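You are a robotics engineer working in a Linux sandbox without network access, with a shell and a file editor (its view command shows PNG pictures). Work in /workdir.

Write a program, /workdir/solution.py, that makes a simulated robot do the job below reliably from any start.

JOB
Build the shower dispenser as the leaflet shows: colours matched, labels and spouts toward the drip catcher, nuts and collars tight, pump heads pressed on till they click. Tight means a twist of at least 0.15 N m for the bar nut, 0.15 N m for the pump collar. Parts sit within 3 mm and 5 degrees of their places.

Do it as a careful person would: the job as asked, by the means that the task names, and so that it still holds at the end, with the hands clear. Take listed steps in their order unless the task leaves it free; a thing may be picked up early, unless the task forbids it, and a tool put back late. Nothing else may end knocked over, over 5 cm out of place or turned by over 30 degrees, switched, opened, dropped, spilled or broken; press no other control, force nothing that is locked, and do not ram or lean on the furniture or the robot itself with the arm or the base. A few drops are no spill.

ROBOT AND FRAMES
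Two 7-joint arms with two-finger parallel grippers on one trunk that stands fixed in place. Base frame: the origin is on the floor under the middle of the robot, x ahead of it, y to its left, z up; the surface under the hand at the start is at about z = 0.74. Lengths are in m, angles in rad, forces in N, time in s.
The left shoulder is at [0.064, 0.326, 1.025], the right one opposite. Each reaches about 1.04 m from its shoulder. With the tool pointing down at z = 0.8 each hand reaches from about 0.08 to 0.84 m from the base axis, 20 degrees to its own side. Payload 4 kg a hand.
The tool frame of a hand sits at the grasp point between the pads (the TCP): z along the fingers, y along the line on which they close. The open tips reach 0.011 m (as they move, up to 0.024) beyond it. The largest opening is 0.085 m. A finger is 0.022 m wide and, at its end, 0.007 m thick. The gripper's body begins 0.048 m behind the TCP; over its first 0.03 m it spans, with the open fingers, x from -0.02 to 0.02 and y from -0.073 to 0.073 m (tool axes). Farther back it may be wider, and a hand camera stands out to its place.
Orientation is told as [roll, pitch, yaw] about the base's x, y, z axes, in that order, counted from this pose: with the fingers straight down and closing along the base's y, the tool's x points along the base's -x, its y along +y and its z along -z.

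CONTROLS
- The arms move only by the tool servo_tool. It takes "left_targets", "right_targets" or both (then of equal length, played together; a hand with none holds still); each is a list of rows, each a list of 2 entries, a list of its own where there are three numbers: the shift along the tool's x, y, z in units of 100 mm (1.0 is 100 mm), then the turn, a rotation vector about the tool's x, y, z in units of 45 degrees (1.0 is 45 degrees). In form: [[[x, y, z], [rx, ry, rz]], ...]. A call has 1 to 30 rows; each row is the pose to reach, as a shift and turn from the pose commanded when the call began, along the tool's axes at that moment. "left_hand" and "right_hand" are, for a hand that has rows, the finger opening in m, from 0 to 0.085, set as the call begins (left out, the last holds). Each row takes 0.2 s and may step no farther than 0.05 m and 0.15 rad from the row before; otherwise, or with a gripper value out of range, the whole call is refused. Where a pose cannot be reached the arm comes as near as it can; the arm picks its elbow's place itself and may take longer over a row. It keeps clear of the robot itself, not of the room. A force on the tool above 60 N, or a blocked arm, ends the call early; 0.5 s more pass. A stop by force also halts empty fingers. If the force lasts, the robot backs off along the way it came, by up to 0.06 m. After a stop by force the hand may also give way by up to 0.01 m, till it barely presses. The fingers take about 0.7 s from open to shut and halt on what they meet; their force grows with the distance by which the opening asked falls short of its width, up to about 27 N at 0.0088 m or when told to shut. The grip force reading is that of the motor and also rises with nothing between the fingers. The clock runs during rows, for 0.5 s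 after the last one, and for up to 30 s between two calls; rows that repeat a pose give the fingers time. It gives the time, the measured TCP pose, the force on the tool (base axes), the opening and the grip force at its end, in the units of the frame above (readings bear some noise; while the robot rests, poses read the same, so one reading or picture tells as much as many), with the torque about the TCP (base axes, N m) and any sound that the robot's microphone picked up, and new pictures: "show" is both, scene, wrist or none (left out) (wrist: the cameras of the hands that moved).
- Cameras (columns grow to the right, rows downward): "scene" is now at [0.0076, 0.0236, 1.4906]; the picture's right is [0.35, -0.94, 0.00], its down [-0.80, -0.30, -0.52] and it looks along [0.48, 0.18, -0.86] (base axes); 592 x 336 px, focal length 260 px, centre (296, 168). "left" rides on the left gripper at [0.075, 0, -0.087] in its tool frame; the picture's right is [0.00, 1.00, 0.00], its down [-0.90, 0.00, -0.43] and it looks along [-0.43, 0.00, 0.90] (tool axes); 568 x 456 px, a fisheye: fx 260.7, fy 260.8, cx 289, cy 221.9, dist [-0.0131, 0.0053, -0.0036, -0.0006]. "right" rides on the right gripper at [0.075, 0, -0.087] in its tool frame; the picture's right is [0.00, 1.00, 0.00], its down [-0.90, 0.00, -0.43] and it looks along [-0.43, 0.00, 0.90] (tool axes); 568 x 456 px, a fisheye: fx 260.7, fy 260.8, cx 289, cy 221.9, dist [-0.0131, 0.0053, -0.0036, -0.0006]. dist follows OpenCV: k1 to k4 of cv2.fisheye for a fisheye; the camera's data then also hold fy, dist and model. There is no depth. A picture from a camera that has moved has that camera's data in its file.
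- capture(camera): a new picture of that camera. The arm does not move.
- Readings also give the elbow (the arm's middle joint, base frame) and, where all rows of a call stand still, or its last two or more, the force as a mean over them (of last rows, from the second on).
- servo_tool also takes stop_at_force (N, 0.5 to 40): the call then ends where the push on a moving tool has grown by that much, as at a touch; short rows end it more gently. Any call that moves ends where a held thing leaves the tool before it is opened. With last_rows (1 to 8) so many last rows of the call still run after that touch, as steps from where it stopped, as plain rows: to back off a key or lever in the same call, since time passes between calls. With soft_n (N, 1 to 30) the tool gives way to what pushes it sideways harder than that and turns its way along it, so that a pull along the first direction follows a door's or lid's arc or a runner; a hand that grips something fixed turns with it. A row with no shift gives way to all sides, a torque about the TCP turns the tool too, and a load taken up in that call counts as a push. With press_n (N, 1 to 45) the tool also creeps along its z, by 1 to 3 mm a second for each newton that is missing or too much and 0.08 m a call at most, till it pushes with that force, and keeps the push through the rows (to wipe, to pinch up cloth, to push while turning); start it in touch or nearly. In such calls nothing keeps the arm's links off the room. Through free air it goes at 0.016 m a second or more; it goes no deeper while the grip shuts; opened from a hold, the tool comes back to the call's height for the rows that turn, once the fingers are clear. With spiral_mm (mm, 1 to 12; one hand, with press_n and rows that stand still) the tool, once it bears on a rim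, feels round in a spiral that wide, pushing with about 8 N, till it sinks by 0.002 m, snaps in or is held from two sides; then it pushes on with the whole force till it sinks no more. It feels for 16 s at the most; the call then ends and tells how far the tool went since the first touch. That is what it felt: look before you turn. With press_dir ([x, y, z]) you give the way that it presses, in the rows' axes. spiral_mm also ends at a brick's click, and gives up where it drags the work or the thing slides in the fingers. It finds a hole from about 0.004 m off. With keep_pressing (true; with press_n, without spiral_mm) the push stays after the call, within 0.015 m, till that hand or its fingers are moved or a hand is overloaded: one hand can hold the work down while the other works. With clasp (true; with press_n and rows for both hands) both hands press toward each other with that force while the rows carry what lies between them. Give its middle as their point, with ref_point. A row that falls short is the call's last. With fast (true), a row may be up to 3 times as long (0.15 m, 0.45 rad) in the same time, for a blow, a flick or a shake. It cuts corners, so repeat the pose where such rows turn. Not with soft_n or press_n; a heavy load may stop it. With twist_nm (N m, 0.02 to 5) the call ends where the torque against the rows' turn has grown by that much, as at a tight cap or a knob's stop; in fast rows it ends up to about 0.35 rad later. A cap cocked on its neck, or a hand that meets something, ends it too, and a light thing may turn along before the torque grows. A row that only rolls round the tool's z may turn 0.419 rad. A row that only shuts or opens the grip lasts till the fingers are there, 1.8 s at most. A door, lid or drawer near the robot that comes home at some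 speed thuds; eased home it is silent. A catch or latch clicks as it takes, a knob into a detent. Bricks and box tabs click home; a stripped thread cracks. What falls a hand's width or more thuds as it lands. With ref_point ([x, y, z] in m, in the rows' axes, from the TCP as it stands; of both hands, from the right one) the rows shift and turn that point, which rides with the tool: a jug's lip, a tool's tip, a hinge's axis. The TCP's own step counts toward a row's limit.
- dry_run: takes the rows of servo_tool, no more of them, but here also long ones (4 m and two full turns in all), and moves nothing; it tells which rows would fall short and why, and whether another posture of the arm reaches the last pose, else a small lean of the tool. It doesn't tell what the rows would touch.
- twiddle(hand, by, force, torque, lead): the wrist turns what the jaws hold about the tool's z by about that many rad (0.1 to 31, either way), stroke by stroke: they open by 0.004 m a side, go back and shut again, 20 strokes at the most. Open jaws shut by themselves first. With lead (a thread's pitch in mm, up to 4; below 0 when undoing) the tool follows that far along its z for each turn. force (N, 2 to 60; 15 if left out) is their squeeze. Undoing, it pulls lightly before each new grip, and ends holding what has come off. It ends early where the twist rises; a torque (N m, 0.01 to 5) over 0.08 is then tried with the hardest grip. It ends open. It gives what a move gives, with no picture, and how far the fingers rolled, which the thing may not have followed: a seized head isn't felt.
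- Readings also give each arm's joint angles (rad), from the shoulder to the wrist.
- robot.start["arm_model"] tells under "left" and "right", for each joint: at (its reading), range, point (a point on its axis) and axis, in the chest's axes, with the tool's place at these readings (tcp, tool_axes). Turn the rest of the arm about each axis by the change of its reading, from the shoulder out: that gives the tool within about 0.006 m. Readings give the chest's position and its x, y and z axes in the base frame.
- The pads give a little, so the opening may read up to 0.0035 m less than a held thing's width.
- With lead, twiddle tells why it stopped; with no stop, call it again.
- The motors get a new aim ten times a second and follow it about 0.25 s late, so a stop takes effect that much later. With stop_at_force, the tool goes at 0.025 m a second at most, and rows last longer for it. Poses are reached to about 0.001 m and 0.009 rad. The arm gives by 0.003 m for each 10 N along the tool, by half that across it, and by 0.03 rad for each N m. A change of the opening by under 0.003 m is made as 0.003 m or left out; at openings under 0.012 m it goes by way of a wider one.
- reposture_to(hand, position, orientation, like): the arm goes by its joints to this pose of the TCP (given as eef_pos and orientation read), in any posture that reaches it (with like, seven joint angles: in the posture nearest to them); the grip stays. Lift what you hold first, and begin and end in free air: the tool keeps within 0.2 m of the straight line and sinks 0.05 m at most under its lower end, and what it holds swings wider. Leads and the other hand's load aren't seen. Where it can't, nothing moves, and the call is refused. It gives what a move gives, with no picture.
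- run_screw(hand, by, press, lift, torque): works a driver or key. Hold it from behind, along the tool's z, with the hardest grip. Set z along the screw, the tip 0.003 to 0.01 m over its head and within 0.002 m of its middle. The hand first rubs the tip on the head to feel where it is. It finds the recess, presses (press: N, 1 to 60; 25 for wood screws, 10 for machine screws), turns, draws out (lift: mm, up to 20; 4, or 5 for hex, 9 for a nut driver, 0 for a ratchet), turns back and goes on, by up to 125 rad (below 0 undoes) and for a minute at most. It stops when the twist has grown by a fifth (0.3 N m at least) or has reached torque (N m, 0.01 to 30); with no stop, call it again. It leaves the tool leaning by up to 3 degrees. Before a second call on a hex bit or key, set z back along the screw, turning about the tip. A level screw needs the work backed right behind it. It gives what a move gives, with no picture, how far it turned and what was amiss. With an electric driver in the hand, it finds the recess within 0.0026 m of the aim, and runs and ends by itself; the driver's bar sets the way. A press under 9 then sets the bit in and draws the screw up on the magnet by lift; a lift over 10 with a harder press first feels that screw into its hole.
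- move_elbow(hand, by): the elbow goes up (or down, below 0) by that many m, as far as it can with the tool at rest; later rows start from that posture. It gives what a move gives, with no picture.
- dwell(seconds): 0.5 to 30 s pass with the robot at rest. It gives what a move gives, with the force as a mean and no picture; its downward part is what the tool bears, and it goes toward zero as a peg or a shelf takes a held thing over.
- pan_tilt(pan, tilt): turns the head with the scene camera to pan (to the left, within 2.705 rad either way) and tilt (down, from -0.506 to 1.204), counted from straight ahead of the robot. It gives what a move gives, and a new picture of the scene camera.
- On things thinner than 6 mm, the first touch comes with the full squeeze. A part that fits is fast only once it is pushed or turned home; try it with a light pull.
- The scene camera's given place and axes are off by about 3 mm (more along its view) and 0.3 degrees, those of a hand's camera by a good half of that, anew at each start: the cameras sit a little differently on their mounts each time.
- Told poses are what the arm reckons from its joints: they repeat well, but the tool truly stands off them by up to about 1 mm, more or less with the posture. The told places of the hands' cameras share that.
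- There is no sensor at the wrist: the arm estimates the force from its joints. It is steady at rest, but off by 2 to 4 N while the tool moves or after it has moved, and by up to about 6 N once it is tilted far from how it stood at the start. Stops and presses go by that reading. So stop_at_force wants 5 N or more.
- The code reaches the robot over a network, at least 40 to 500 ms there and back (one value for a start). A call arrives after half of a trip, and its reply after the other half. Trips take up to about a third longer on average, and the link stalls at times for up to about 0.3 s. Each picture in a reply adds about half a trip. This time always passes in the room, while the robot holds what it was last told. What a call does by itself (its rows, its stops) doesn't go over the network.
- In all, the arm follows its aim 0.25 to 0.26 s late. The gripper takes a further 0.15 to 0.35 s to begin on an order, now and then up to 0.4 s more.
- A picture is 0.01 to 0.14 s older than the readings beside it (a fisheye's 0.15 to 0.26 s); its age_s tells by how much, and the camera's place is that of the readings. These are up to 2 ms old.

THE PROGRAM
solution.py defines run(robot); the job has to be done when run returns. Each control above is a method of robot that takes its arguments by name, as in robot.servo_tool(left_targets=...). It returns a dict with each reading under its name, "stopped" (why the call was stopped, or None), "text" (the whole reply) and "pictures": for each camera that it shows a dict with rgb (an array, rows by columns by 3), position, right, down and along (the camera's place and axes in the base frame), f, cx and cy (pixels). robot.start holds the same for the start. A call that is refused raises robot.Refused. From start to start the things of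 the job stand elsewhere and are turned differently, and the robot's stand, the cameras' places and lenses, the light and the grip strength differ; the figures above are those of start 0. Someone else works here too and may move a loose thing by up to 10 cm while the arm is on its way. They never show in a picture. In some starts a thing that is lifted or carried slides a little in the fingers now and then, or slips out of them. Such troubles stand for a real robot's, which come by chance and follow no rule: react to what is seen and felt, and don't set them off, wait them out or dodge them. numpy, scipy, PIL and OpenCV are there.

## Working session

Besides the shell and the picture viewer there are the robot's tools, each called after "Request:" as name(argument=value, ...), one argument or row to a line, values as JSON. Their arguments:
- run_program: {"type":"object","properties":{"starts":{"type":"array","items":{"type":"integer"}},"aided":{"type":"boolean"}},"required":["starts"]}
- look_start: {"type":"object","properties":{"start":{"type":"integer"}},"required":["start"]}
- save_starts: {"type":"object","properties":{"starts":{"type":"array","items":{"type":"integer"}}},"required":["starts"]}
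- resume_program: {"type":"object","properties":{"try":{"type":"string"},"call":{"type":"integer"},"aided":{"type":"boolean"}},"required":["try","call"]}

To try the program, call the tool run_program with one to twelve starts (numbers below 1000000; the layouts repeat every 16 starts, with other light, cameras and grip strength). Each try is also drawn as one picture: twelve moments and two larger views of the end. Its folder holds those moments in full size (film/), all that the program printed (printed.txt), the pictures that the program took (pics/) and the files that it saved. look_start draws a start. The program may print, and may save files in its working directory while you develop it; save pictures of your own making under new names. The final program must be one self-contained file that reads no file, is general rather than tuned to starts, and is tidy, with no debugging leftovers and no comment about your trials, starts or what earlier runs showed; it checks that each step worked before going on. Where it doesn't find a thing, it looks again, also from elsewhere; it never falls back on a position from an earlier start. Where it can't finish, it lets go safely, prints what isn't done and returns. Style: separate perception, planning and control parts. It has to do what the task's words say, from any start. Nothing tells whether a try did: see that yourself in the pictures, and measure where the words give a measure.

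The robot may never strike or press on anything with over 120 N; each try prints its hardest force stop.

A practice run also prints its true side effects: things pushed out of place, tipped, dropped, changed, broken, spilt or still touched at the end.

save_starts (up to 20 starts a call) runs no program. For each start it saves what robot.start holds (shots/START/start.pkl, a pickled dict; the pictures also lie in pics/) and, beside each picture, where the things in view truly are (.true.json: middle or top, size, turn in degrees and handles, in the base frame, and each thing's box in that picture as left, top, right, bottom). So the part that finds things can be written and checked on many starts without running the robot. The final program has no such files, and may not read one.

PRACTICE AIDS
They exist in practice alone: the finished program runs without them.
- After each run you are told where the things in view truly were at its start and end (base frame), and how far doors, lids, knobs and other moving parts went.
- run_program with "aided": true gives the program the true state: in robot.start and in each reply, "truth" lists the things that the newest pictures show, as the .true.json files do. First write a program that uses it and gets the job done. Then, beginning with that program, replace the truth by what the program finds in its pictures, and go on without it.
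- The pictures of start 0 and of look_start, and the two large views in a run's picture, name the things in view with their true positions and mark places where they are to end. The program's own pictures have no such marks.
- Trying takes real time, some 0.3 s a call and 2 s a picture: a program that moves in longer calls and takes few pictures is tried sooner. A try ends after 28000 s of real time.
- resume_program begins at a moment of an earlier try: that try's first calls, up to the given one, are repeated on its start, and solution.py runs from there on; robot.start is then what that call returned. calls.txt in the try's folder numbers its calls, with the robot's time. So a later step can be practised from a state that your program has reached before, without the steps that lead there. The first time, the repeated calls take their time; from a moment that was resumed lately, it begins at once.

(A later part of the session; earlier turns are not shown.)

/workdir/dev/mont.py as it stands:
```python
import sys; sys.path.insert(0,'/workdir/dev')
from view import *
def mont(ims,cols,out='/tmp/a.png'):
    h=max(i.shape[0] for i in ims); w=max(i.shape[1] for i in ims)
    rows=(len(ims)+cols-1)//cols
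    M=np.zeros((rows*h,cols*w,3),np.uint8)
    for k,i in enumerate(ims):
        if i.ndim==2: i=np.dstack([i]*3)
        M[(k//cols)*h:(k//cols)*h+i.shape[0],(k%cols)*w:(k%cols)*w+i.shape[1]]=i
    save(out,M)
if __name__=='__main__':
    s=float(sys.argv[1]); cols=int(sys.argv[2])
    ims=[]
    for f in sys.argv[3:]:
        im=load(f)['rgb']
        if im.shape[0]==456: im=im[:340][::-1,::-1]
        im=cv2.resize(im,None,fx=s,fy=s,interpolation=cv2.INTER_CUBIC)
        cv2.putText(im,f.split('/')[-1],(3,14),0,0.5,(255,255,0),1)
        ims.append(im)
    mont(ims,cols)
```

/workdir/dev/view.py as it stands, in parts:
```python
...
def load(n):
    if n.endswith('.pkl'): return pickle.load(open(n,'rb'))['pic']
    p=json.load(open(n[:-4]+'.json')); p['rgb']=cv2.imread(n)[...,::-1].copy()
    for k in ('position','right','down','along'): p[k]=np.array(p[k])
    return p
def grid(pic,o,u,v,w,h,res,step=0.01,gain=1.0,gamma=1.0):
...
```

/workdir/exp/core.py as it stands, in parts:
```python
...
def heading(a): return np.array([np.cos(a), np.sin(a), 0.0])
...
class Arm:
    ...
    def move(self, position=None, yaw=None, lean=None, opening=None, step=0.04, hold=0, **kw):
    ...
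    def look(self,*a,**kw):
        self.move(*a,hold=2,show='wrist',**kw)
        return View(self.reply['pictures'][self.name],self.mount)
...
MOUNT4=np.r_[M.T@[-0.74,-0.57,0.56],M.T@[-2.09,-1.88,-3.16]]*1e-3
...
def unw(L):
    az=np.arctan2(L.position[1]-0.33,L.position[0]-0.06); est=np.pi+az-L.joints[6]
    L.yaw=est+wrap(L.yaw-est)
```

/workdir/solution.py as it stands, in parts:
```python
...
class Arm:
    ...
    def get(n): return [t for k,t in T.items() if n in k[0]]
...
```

View /tmp/a.png

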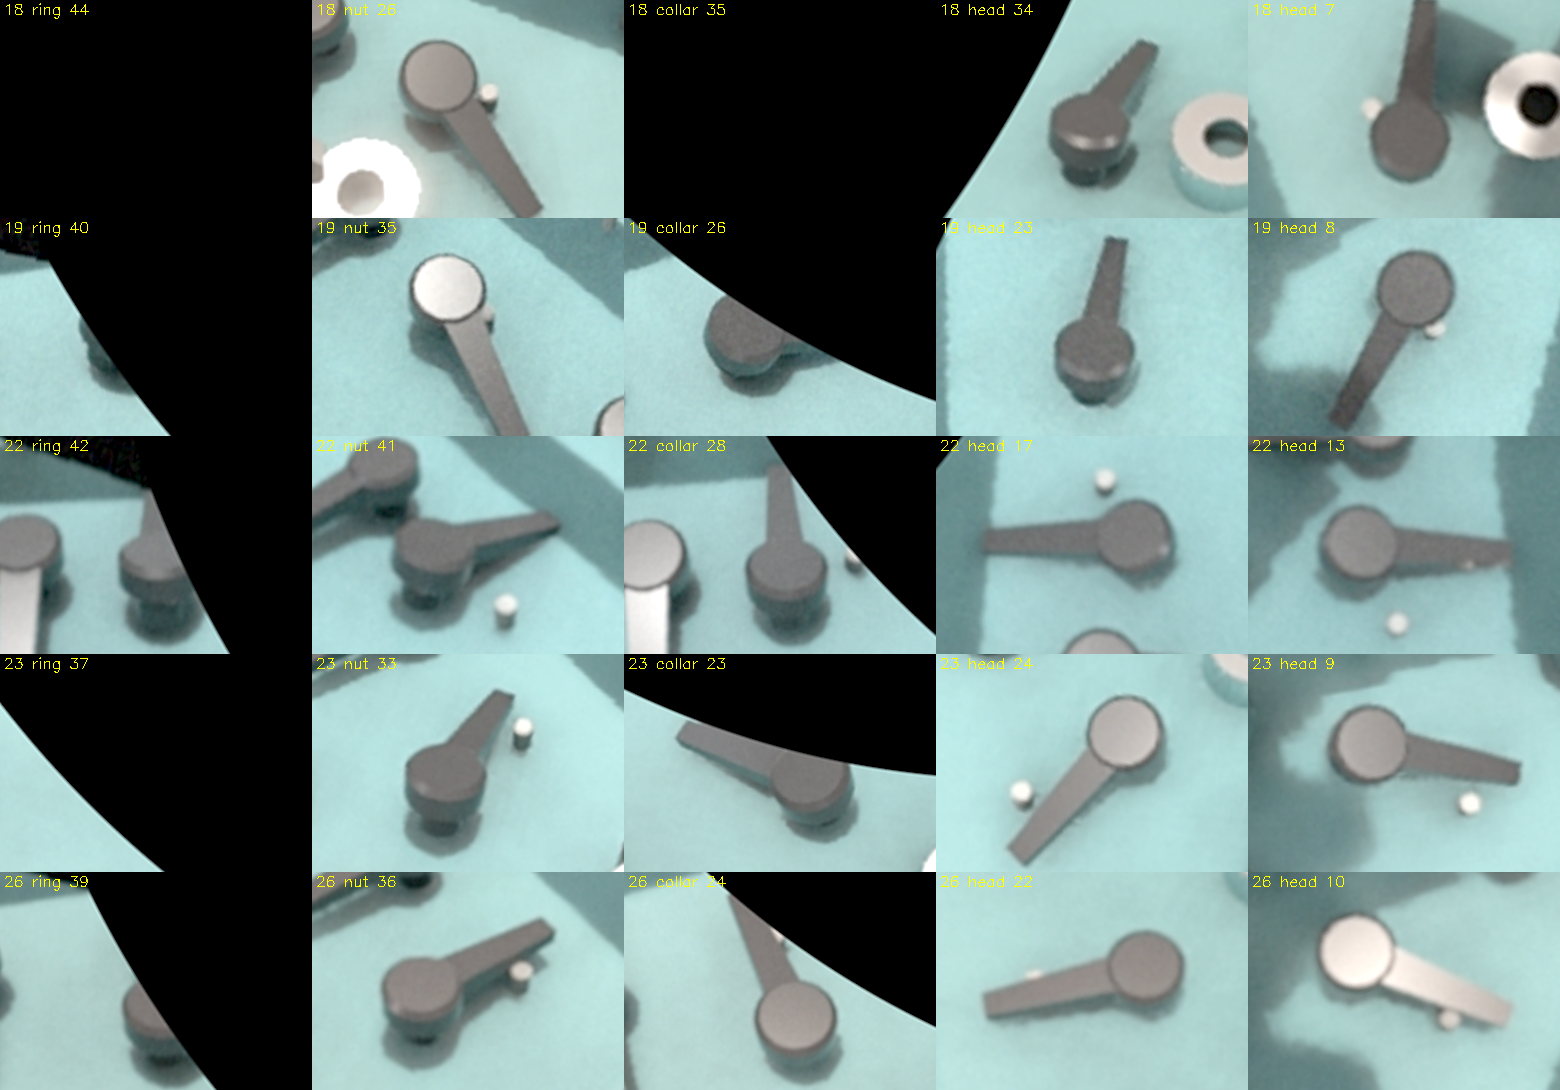

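```bash
cd /workdir; tail -2 runs/014_start4/calls.txt; cat > exp/m8.py <<'E'
def run(robot):
    L=Arm(robot,'left'); L.mount=MOUNT4; unw(L); L.yaw=0.0; L.lean=np.array([0,-0.9,0])
    def shot(tag):
        pickle.dump({'pic':L.reply['pictures']['left']},open(tag+'.pkl','wb'))
    L.move([0.42,0.286,1.0],0.0,lean=(0,0,0),opening=0.085)
    y=1.5*np.pi
    L.move([0.475,0.33,1.0],y); L.look([0.475,0.31,0.955],y,lean=heading(y+np.pi/2)*-1.15); shot('side')
    L.look([0.475,0.37,0.915],y,lean=heading(y+np.pi/2)*-1.15); shot('side2')
    L.move([0.475,0.33,1.0],y,lean=(0,0,0))
    L.move([0.44,0.286,1.0],0.0); L.look([0.42,0.286,0.92],0.0,lean=(0,-1.15,0)); shot('front')
    L.look([0.40,0.214,0.85],0.0,lean=(0,-1.0,0)); shot('front2')
    L.move([0.40,0.214,1.0],0.0,lean=(0,0,0)); L.move([0.50,-0.10,0.96]); L.look([0.51,-0.10,0.87],0.0,lean=(0,-0.9,0)); shot('core')
E
cat exp/core.py exp/m8.py > solution.py
```

```text
224 681.5 s servo_tool
225 683.4 s servo_tool
```

Request:
resume_program(
  try="runs/014_start4",
  call=225,
)

```text
start 4: the program crashed; ended at 685 s after 2 calls; force stops 0; side effects: none; picture: runs/017_start4/film.png
truly, at the start (base frame, m): dispenser stand middle [0.461, 0.215, 0.804], turned -91.0 degrees; drip catcher middle [0.415, 0.52, 0.753], turned -90.0 degrees; locking bar middle [0.34, 0.52, 0.76], turned -90.0 degrees; shampoo flask middle [0.505, 0.435, 0.808], turned -90.0 degrees; marker ring middle [0.328, -0.062, 0.748], turned -87.0 degrees; pump core middle [0.544, -0.011, 0.812], turned -87.0 degrees; conditioner flask middle [0.505, 0.605, 0.808], turned -90.0 degrees; marker ring middle [0.332, -0.127, 0.748], turned -87.0 degrees; pump core middle [0.548, -0.081, 0.812], turned -87.0 degrees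; shower gel flask middle [0.505, 0.52, 0.808], turned -90.0 degrees; marker ring middle [0.325, 0.003, 0.748], turned -87.0 degrees; pump core middle [0.551, -0.151, 0.812], turned -87.0 degrees; bar nut middle [0.335, -0.19, 0.75], turned -87.0 degrees; bar nut middle [0.4, -0.187, 0.75], turned -87.0 degrees; pump collar middle [0.39, 0.006, 0.753], turned -87.0 degrees; pump head middle [0.459, -0.023, 0.755], turned -87.0 degrees
truly, at the end (base frame, m): dispenser stand middle [0.461, 0.214, 0.804], turned -90.0 degrees; drip catcher middle [0.424, 0.215, 0.761], turned -90.0 degrees; locking bar middle [0.487, 0.213, 0.853], turned -90.0 degrees; shampoo flask middle [0.488, 0.286, 0.816], turned -90.0 degrees; marker ring middle [0.488, 0.286, 0.861], turned -95.0 degrees; pump core middle [0.488, 0.286, 0.844], turned -86.0 degrees; conditioner flask middle [0.488, 0.214, 0.816], turned -91.0 degrees; marker ring middle [0.332, -0.127, 0.748], turned -87.0 degrees; pump core middle [0.548, -0.082, 0.812], turned -87.0 degrees; shower gel flask middle [0.487, 0.143, 0.816], turned -91.0 degrees; marker ring middle [0.326, 0.002, 0.748], turned -87.0 degrees; pump core middle [0.551, -0.152, 0.812], turned -87.0 degrees; bar nut middle [0.489, 0.336, 0.863], turned -82.0 degrees; bar nut middle [0.4, -0.187, 0.75], turned -87.0 degrees; pump collar middle [0.488, 0.286, 0.876], turned -108.0 degrees; pump head middle [0.468, 0.285, 0.909], turned -88.0 degrees
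Traceback (most recent call last):
  File "solution.py", line 153, in run
    L.move([0.475,0.33,1.0],y); L.look([0.475,0.31,0.955],y,lean=heading(y+np.pi/2)*-1.15); shot('side')
    ~~~~~~^^^^^^^^^^^^^^^^^^^^
  File "solution.py", line 102, in move
    self.read(self.robot.servo_tool(**a,**k)); t=ch[-1]
              ~~~~~~~~~~~~~~~~~~~~~^^^^^^^^^
Refused: row 1 steps farther than a row can; nothing moved
```

```bash
cd /workdir; cat > /tmp/g.py <<'E'
import sys; sys.path.insert(0,'/workdir/dev')
from mont import *
from scipy.spatial.transform import Rotation as Rot
M=np.array([[0,1,0],[-.9024,0,-.4309],[-.4309,0,.9024]]).T
m=np.r_[M.T@[-0.74,-0.57,0.56],M.T@[-2.09,-1.88,-3.16]]*1e-3
def L(t):
    p=load(f'/workdir/runs/017_start4/{t}.pkl'); C=np.column_stack([p['right'],p['down'],p['along']]); p['position']=p['position']+C@m[:3]; C=C@Rot.from_rotvec(m[3:]).as_matrix(); p['right'],p['down'],p['along']=C.T; print(p['position']); return p
ims=[grid(L('side'),[.488,.2855,.90],[-1,0,0],[0,0,-1],.13,.1,.00025,gamma=.6),grid(L('side2'),[.488,.2855,.90],[-1,0,0],[0,0,-1],.13,.1,.00025,gamma=.6),grid(L('front'),[.488,.2855,.90],[0,-1,0],[0,0,-1],.13,.1,.00025,gamma=.6)]
ims+=[grid(L('front2'),[.488,.214,.85],[0,-1,0],[0,0,-1],.13,.1,.00025,gamma=.6),grid(L('front2'),[.463,.214,.80],[0,-1,0],[0,0,-1],.13,.1,.00025,gamma=.6),grid(L('core'),[.548,-.082,.84],[0,-1,0],[0,0,-1],.13,.1,.00025,gamma=.8)]
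mont(ims,3)
E
python3 /tmp/g.py
```

```text
Traceback (most recent call last):
  File "/tmp/g.py", line 8, in <module>
    ims=[grid(L('side'),[.488,.2855,.90],[-1,0,0],[0,0,-1],.13,.1,.00025,gamma=.6),grid(L('side2'),[.488,.2855,.90],[-1,0,0],[0,0,-1],.13,.1,.00025,gamma=.6),grid(L('front'),[.488,.2855,.90],[0,-1,0],[0,0,-1],.13,.1,.00025,gamma=.6)]
              ~^^^^^^^^
  File "/tmp/g.py", line 7, in L
    p=load(f'/workdir/runs/017_start4/{t}.pkl'); C=np.column_stack([p['right'],p['down'],p['along']]); p['position']=p['position']+C@m[:3]; C=C@Rot.from_rotvec(m[3:]).as_matrix(); p['right'],p['down'],p['along']=C.T; print(p['position']); return p
  File "/workdir/dev/view.py", line 17, in load
    if n.endswith('.pkl'): return pickle.load(open(n,'rb'))['pic']
                                              ~~~~^^^^^^^^
FileNotFoundError: [Errno 2] No such file or directory: '/workdir/runs/017_start4/side.pkl'
```

View /tmp/a.png

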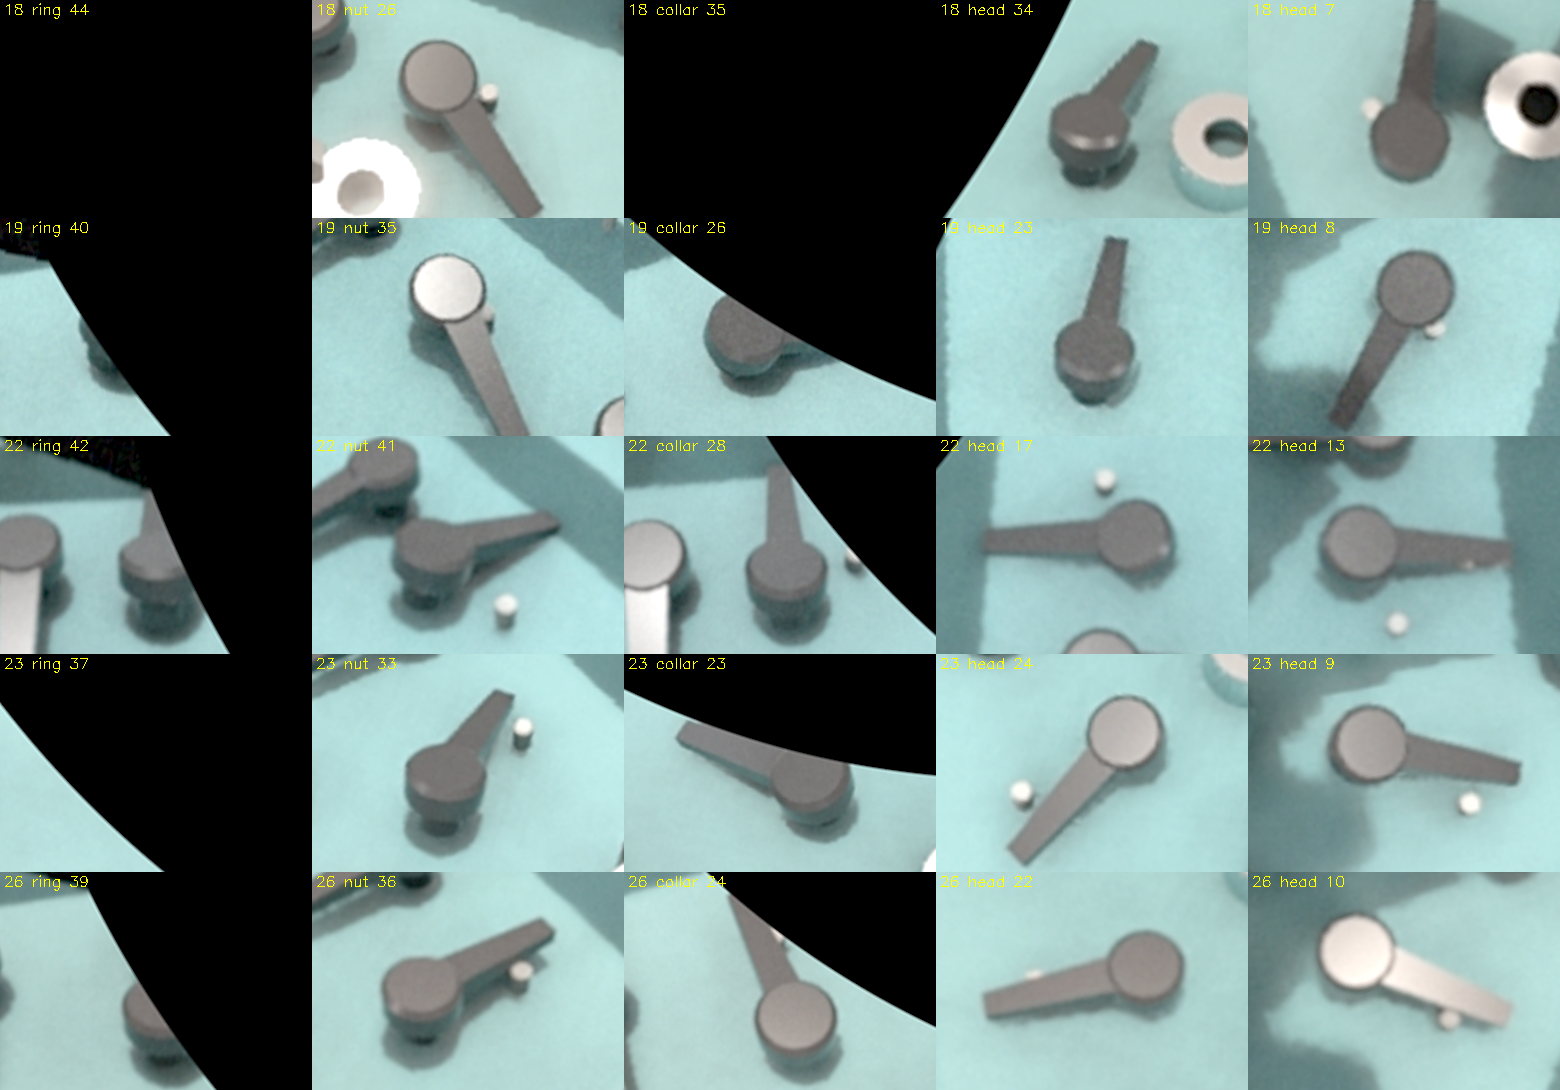

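```bash
mkdir -p /workdir/src; cd /workdir; cat > src/a_geometry.py <<'E'
"""Builds the shower dispenser with the left arm, guided by its hand camera.

Sections: geometry, the kit, perception, planning, control, the job.
Lengths are in m, angles in rad, forces in N; poses are 4 x 4 matrices.
"""
from dataclasses import dataclass, field, replace
from typing import NamedTuple

import cv2
import numpy as np
from scipy.optimize import least_squares, linear_sum_assignment
from scipy.spatial.transform import Rotation

# =============================================================================
# Geometry
# =============================================================================

UP = np.array([0.0, 0.0, 1.0])
FINGERS_DOWN = np.diag([-1.0, 1.0, -1.0])
TURN = 2 * np.pi


def wrap(angle, period=TURN):
    return (angle + period / 2) % period - period / 2


def heading(yaw):
    return np.array([np.cos(yaw), np.sin(yaw), 0.0])


def bearing(vector):
    return np.arctan2(vector[1], vector[0])


def turned(rotation_vector):
    return Rotation.from_rotvec(rotation_vector).as_matrix()


def turn_of(matrix):
    return Rotation.from_matrix(matrix).as_rotvec()


def frame(position=(0, 0, 0), axes=np.eye(3)):
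    pose = np.eye(4)
    pose[:3, :3], pose[:3, 3] = axes, position
    return pose


def upright(position, yaw=0.0):
    return frame(position, turned(UP * yaw))


def inverse(pose):
    return np.linalg.inv(pose)


def carry(pose, points):
    """Points given in a frame, expressed in the frame's parent."""
    return np.asarray(points) @ pose[:3, :3].T + pose[:3, 3]


def nudged(pose, twist):
    """The pose shifted by twist[:3] and turned about its origin by twist[3:]."""
    return frame(pose[:3, 3] + twist[:3], turned(twist[3:]) @ pose[:3, :3])


def yaw_of(pose):
    return bearing(pose[:3, 0])


def tilt_of(pose):
    return np.arccos(np.clip(pose[2, 2], -1, 1))


def at_height(point, z):
    return np.array([point[0], point[1], z])


def spacing(a, b):
    """Horizontal distance between two points."""
    return np.hypot(a[0] - b[0], a[1] - b[1])


class Hand(NamedTuple):
    """A pose of the tool. Yaw is counted on through whole turns; a positive
    pitch leans the wrist away from the camera's side, about the closing axis."""
    position: np.ndarray
    yaw: float
    pitch: float = 0.0
    roll: float = 0.0

    @property
    def pose(self):
        axes = Rotation.from_euler("xyz", [self.roll, self.pitch, self.yaw]).as_matrix()
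        return frame(self.position, axes @ FINGERS_DOWN)

    def at(self, position):
        return Hand(np.asarray(position, float), self.yaw, self.pitch)

    def raised(self, by):
        return self.at(self.position + UP * by)

    def at_height(self, z):
        return self.at(at_height(self.position, z))


class Block(NamedTuple):
    """An upright prism with a rounded rectangle for its outline."""
    length: float
    width: float
    bottom: float
    top: float
    corner: float = 0.0
    x: float = 0.0
    y: float = 0.0
    holes: tuple = ()       # (offset along x, radius) of round holes through it
    sharp: bool = True      # whether its edges show well in a picture

    def shifted(self, by):
        return self._replace(x=self.x + by[0], y=self.y + by[1],
                             bottom=self.bottom + by[2], top=self.top + by[2])

    def distance(self, points):
        """Signed distance of points from the block."""
        x, y, z = points[..., 0] - self.x, points[..., 1] - self.y, points[..., 2]
        a = np.abs(x) - self.length / 2 + self.corner
        b = np.abs(y) - self.width / 2 + self.corner
        side = (np.hypot(np.maximum(a, 0), np.maximum(b, 0))
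                + np.minimum(np.maximum(a, b), 0) - self.corner)
        for offset, radius in self.holes:
            side = np.maximum(side, radius - np.hypot(x - offset, y))
        end = np.maximum(self.bottom - z, z - self.top)
        return (np.hypot(np.maximum(side, 0), np.maximum(end, 0))
                + np.minimum(np.maximum(side, end), 0))

    def corners(self):
        """Points whose hull is the block, with round corners as polygons."""
        angles = (np.arange(16) + 0.5) * TURN / 16
        c, s = np.cos(angles), np.sin(angles)
        x = self.x + np.sign(c) * (self.length / 2 - self.corner) + c * self.corner
        y = self.y + np.sign(s) * (self.width / 2 - self.corner) + s * self.corner
        return np.unique([(a, b, z) for a, b in zip(x, y) for z in (self.bottom, self.top)], axis=0)

    def rim(self):
        """Edge samples round the top face and its holes."""
        a, b = self.length / 2 - self.corner, self.width / 2 - self.corner
        wall, pieces = self.top - self.bottom, []
        for k, (sx, sy) in enumerate(((1, 1), (-1, 1), (-1, -1), (1, -1))):
            centre = np.array([self.x + sx * a, self.y + sy * b, self.top])
            start = centre + self.corner * heading((k + 1) * TURN / 4)
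            side = 2 * (b if k % 2 else a) * heading((k + 2) * TURN / 4)
            pieces += [arc(centre, self.corner, wall, k * TURN / 4, TURN / 4),
                       segment(start, start + side, wall)]
        for offset, radius in self.holes:
            hole = arc([self.x + offset, self.y, self.top], radius, wall)
            hole[:, OUTWARD] *= -1
            pieces.append(hole)
        return np.vstack(pieces)


def disc(radius, bottom, top, bore=0.0, **more):
    return Block(2 * radius, 2 * radius, bottom, top, radius,
                 holes=((0.0, bore),) if bore else (), **more)


# An edge sample is a row: its point, the edge's direction, the direction away
# from the material, the height of the wall under it, the length it stands for.
POINT, ALONG, OUTWARD, WALL, SHARE = slice(0, 3), slice(3, 6), slice(6, 9), 9, 10


def arc(centre, radius, wall, start=0.0, sweep=TURN):
    count = int(np.ceil(radius * sweep / 0.0015))
    angles = start + (np.arange(count) + 0.5) * sweep / max(count, 1)
    rows = [[*(centre + radius * heading(a)), *heading(a + TURN / 4), *heading(a),
             wall, radius * sweep / count] for a in angles]
    return np.reshape(rows, (-1, 11))


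def segment(start, end, wall):
    """A straight edge with the material on its left."""
    run = np.subtract(end, start)
    length = np.linalg.norm(run)
    count = int(np.ceil(length / (0.002 if length < 0.06 else 0.004) - 1e-6))
    rows = [[*(start + run * (k + 0.5) / count), *run / length,
             *heading(bearing(run) - TURN / 4), wall, length / count] for k in range(count)]
    return np.reshape(rows, (-1, 11))


class Shape:
    """A rigid body: blocks for its bulk, edge samples for its look."""

    def __init__(self, blocks, edges=(), period=TURN):
        self.blocks = list(blocks)
        self.period = period    # the turn after which it looks the same; 0 if round
        self.top = max(block.top for block in self.blocks)
        self.hull = np.vstack([block.corners() for block in self.blocks])
        self.radius = np.hypot(*self.hull[:, :2].T).max()
        self.drawn = list(edges)
        self.edges = np.vstack([np.zeros((0, 11)), *self.drawn,
                                *(block.rim() for block in self.blocks if block.sharp)])

    def with_parts(self, parts):
        """This shape together with others, given as (shape, offset)."""
        blocks, edges = list(self.blocks), list(self.drawn)
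        for shape, offset in parts:
            blocks += [block.shifted(offset) for block in shape.blocks]
            edges += [rows + np.r_[offset, np.zeros(8)] for rows in shape.drawn]
        return Shape(blocks, edges, self.period)

    def distance(self, points):
        return np.min([block.distance(points) for block in self.blocks], axis=0)

    def shows(self, points, eye):
        """Which points of its surface the shape itself leaves in sight of the eye."""
        rays = eye - points
        rays /= np.linalg.norm(rays, axis=1, keepdims=True)
        steps = np.arange(0.002, min(0.2, 2 * self.radius + self.top), 0.003)
        return self.distance(points + steps[:, None, None] * rays).min(axis=0) > -0.0002
E
cat > src/e_control.py <<'E'


# =============================================================================
# Control
# =============================================================================

class Arm:
    """Moves one hand through absolute poses by way of the relative servo rows."""

    STEP, SWING = 0.04, 0.135                           # most per row
    SCATTER = np.diag([0.0005] * 3 + [0.004] * 3) ** 2  # of reached about commanded poses
    DRIFT = np.diag([0.00012] * 3 + [0.0003] * 3) ** 2

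    def __init__(self, robot, side):
        self.robot, self.side = robot, side
        self.shoulder = np.add(robot.start["chest position"],
                               at_height(robot.start["arm_model"][side]["point"][0], 0))
        self.read(robot.start, 0.0)
        self.resume()

    def read(self, reply, yaw_near=None):
        """Takes in a reply. The whole turns of the yaw follow from the wrist joint."""
        self.reply = reply
        self.joints = reply[f"{self.side}_joint angles"]
        self.width = reply[f"{self.side}_grip_width"]
        self.force = np.array(reply[f"{self.side}_ft_force"])
        position = np.array(reply[f"{self.side}_eef_pos"])
        roll, pitch, yaw = reply[f"{self.side}_orientation"]
        if yaw_near is None:
            yaw_near = bearing(position - self.shoulder) + np.pi - self.joints[6]
        self.hand = Hand(position, yaw_near + wrap(yaw - yaw_near), pitch, roll)

    def resume(self):
        """After a call that steers by itself, rows count from where the hand is."""
        self.commanded, self.doubt = self.hand, self.SCATTER.copy()

    def move(self, goal=None, opening=None, step=STEP, hold=0, **options):
        """Goes straight to the goal. Returns why it was stopped, or None."""
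        goal = self.commanded if goal is None else goal
        while True:
            start = np.r_[self.commanded.position, self.commanded[1:]]
            change = np.r_[goal.position, goal[1:]] - start
            count = int(np.ceil(max(np.linalg.norm(change[:3]) / step,
                                    np.abs(change[3:]).sum() / self.SWING, 1e-9)))
            last = count + hold <= 30
            shares = np.minimum(np.arange(1, (count + hold if last else 20) + 1) / count, 1)
            path = [Hand(p[:3], *p[3:]) for p in start + shares[:, None] * change]
            asked = {key: value for key, value in options.items() if last or key != "show"}
            if opening is not None:
                asked[f"{self.side}_hand"], opening = float(opening), None
            stopped = self.follow(path, asked)
            if stopped or last:
                return stopped

    def follow(self, path, options):
        before, to_tool = self.commanded, inverse(self.commanded.pose)
        rows = [[list(step[:3, 3] / 0.1), list(turn_of(step[:3, :3]) / (np.pi / 4))]
                for step in (to_tool @ hand.pose for hand in path)]
        reply = self.robot.servo_tool(**{f"{self.side}_targets": rows}, **options)
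        goal, stopped = path[-1], reply["stopped"]
        self.read(reply, None if stopped and self.side == "left" else goal.yaw)
        travel, miss = goal.position - before.position, self.hand.position - goal.position
        if stopped and "force on the tool changed" in stopped and travel.any():
            line = travel / np.linalg.norm(travel)
            self.commanded = goal.at(goal.position + line * (miss @ line))
        elif stopped or "press_n" in options:
            self.resume()
        elif np.linalg.norm(miss) > 0.012:
            self.resume()
            return "the arm fell short"
        else:
            self.commanded = goal
            if np.linalg.norm(travel) > 0.008 and "stop_at_force" not in options:
                self.reckon(travel)
        return stopped

    def reckon(self, travel):
        """A Kalman step on the commanded pose, which the robot doesn't tell."""
        lever = np.eye(6)
        lever[:3, 3:] = np.cross(np.eye(3), travel).T
        doubt = lever @ self.doubt @ lever.T + self.DRIFT
        gain = doubt @ np.linalg.inv(doubt + self.SCATTER)
        told, seen = self.commanded.pose, self.hand.pose
        error = np.r_[seen[:3, 3] - told[:3, 3], turn_of(seen[:3, :3] @ told[:3, :3].T)]
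        self.commanded = hand_of(nudged(told, gain @ error), self.commanded.yaw)
        self.doubt = doubt - gain @ doubt

    def picture(self, goal=None, **options):
        """Moves, comes to rest and returns the hand camera's picture."""
        if self.move(goal, hold=2, show="wrist", **options) or not self.reply["pictures"]:
            self.move(hold=2, show="wrist")
        return self.reply["pictures"][self.side]

    def twiddle(self, by, lead, torque):
        """Screws what is between the jaws; returns the angle rolled and any stop."""
        reply = self.robot.twiddle(hand=self.side, by=by, force=15, torque=torque, lead=lead)
        self.read(reply)
        self.resume()
        return reply.get("fingers rolled", 0.0), reply["stopped"]
E
python3 - <<'E'
s=open('/workdir/src/a_geometry.py').read()
s=s.replace('''class Block(NamedTuple):''','''def hand_of(pose, yaw_near):
    roll, pitch, yaw = Rotation.from_matrix(pose[:3, :3] @ FINGERS_DOWN).as_euler("xyz")
    return Hand(pose[:3, 3], yaw_near + wrap(yaw - yaw_near), pitch, roll)


class Block(NamedTuple):''')
open('/workdir/src/a_geometry.py','w').write(s)
E
cat > exp/m8.py <<'E'
import pickle
def run(robot):
    robot.start['arm_model']={'left':{'point':[[0.06,0.33,0]]}}
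    L=Arm(robot,'left'); H=lambda p,y,pi=0:Hand(np.array(p),y,pi)
    def shot(tag,h):
        pickle.dump({'pic':L.picture(h)},open(tag+'.pkl','wb')); print(tag,L.hand,L.reply['stopped'])
    print(L.move(H([0.44,0.286,1.0],0.0),opening=0.085))
    y=1.5*np.pi
    L.move(H([0.475,0.33,1.0],y)); shot('side',H([0.475,0.31,0.96],y,-1.15)); L.move(H([0.475,0.37,0.96],y,-1.15)); shot('side2',H([0.475,0.37,0.93],y,-1.15))
    L.move(H([0.475,0.33,1.0],y))
    L.move(H([0.50,-0.082,1.0],0.0)); shot('core',H([0.51,-0.082,0.90],0.0,-0.8))
E
cat src/a_geometry.py src/e_control.py exp/m8.py > solution.py
```

```text
(no output)
```

Request:
resume_program(
  try="runs/014_start4",
  call=223,
)

```text
start 4: the program ran to its end; ended at 707 s after 10 calls; force stops 0; side effects: none; picture: runs/018_start4/film.png
truly, at the start (base frame, m): dispenser stand middle [0.461, 0.215, 0.804], turned -91.0 degrees; drip catcher middle [0.415, 0.52, 0.753], turned -90.0 degrees; locking bar middle [0.34, 0.52, 0.76], turned -90.0 degrees; shampoo flask middle [0.505, 0.435, 0.808], turned -90.0 degrees; marker ring middle [0.328, -0.062, 0.748], turned -87.0 degrees; pump core middle [0.544, -0.011, 0.812], turned -87.0 degrees; conditioner flask middle [0.505, 0.605, 0.808], turned -90.0 degrees; marker ring middle [0.332, -0.127, 0.748], turned -87.0 degrees; pump core middle [0.548, -0.081, 0.812], turned -87.0 degrees; shower gel flask middle [0.505, 0.52, 0.808], turned -90.0 degrees; marker ring middle [0.325, 0.003, 0.748], turned -87.0 degrees; pump core middle [0.551, -0.151, 0.812], turned -87.0 degrees; bar nut middle [0.335, -0.19, 0.75], turned -87.0 degrees; bar nut middle [0.4, -0.187, 0.75], turned -87.0 degrees; pump collar middle [0.39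, 0.006, 0.753], turned -87.0 degrees; pump head middle [0.459, -0.023, 0.755], turned -87.0 degrees
truly, at the end (base frame, m): dispenser stand middle [0.461, 0.214, 0.804], turned -90.0 degrees; drip catcher middle [0.424, 0.215, 0.761], turned -90.0 degrees; locking bar middle [0.487, 0.213, 0.853], turned -90.0 degrees; shampoo flask middle [0.488, 0.286, 0.816], turned -90.0 degrees; marker ring middle [0.488, 0.286, 0.861], turned -95.0 degrees; conditioner flask middle [0.488, 0.214, 0.816], turned -91.0 degrees; marker ring middle [0.332, -0.127, 0.748], turned -87.0 degrees; pump core middle [0.548, -0.082, 0.812], turned -87.0 degrees; shower gel flask middle [0.487, 0.143, 0.816], turned -91.0 degrees; marker ring middle [0.326, 0.002, 0.748], turned -87.0 degrees; pump core middle [0.551, -0.152, 0.812], turned -87.0 degrees; bar nut middle [0.489, 0.336, 0.863], turned -82.0 degrees; bar nut middle [0.4, -0.187, 0.75], turned -87.0 degrees; pump collar middle [0.488, 0.286, 0.876], turned -108.0 degrees; pump head middle [0.468, 0.285, 0.909], turned -88.0 degrees; pump collar middle [0.394, -0.059, 0.753], turned -87.0 degrees
None
side Hand(position=array([0.4751, 0.3095, 0.9602]), yaw=np.float64(4.719185307179586), pitch=-1.146, roll=-0.009) None
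side2 Hand(position=array([0.4744, 0.3693, 0.9295]), yaw=np.float64(4.711185307179586), pitch=-1.152, roll=0.002) None
core Hand(position=array([ 0.5093, -0.0823,  0.8993]), yaw=np.float64(0.004999999999999893), pitch=-0.798, roll=-0.004) None
```

```bash
cd /workdir; cat > /tmp/g.py <<'E'
import sys; sys.path.insert(0,'/workdir/dev')
from mont import *
from scipy.spatial.transform import Rotation as Rot
M=np.array([[0,1,0],[-.9024,0,-.4309],[-.4309,0,.9024]]).T
m=np.r_[M.T@[-0.74,-0.57,0.56],M.T@[-2.09,-1.88,-3.16]]*1e-3
def L(t):
    p=load(f'/workdir/runs/018_start4/{t}.pkl'); C=np.column_stack([p['right'],p['down'],p['along']]); p['position']=p['position']+C@m[:3]; C=C@Rot.from_rotvec(m[3:]).as_matrix(); p['right'],p['down'],p['along']=C.T; print(p['position']); return p
ims=[grid(L('side'),[.488,.2855,.90],[-1,0,0],[0,0,-1],.13,.1,.00025,gamma=.6),grid(L('side2'),[.488,.2855,.90],[-1,0,0],[0,0,-1],.13,.1,.00025,gamma=.6)]
ims+=[grid(L('core'),[.548,-.082,.84],[0,-1,0],[0,0,-1],.13,.1,.00025,gamma=.8)]
mont(ims,3)
E
python3 /tmp/g.py
```

```text
[0.47412914 0.41838618 0.92734489]
[0.47282796 0.47818802 0.8963469 ]
[ 0.39451836 -0.08356869  0.90633909]
```

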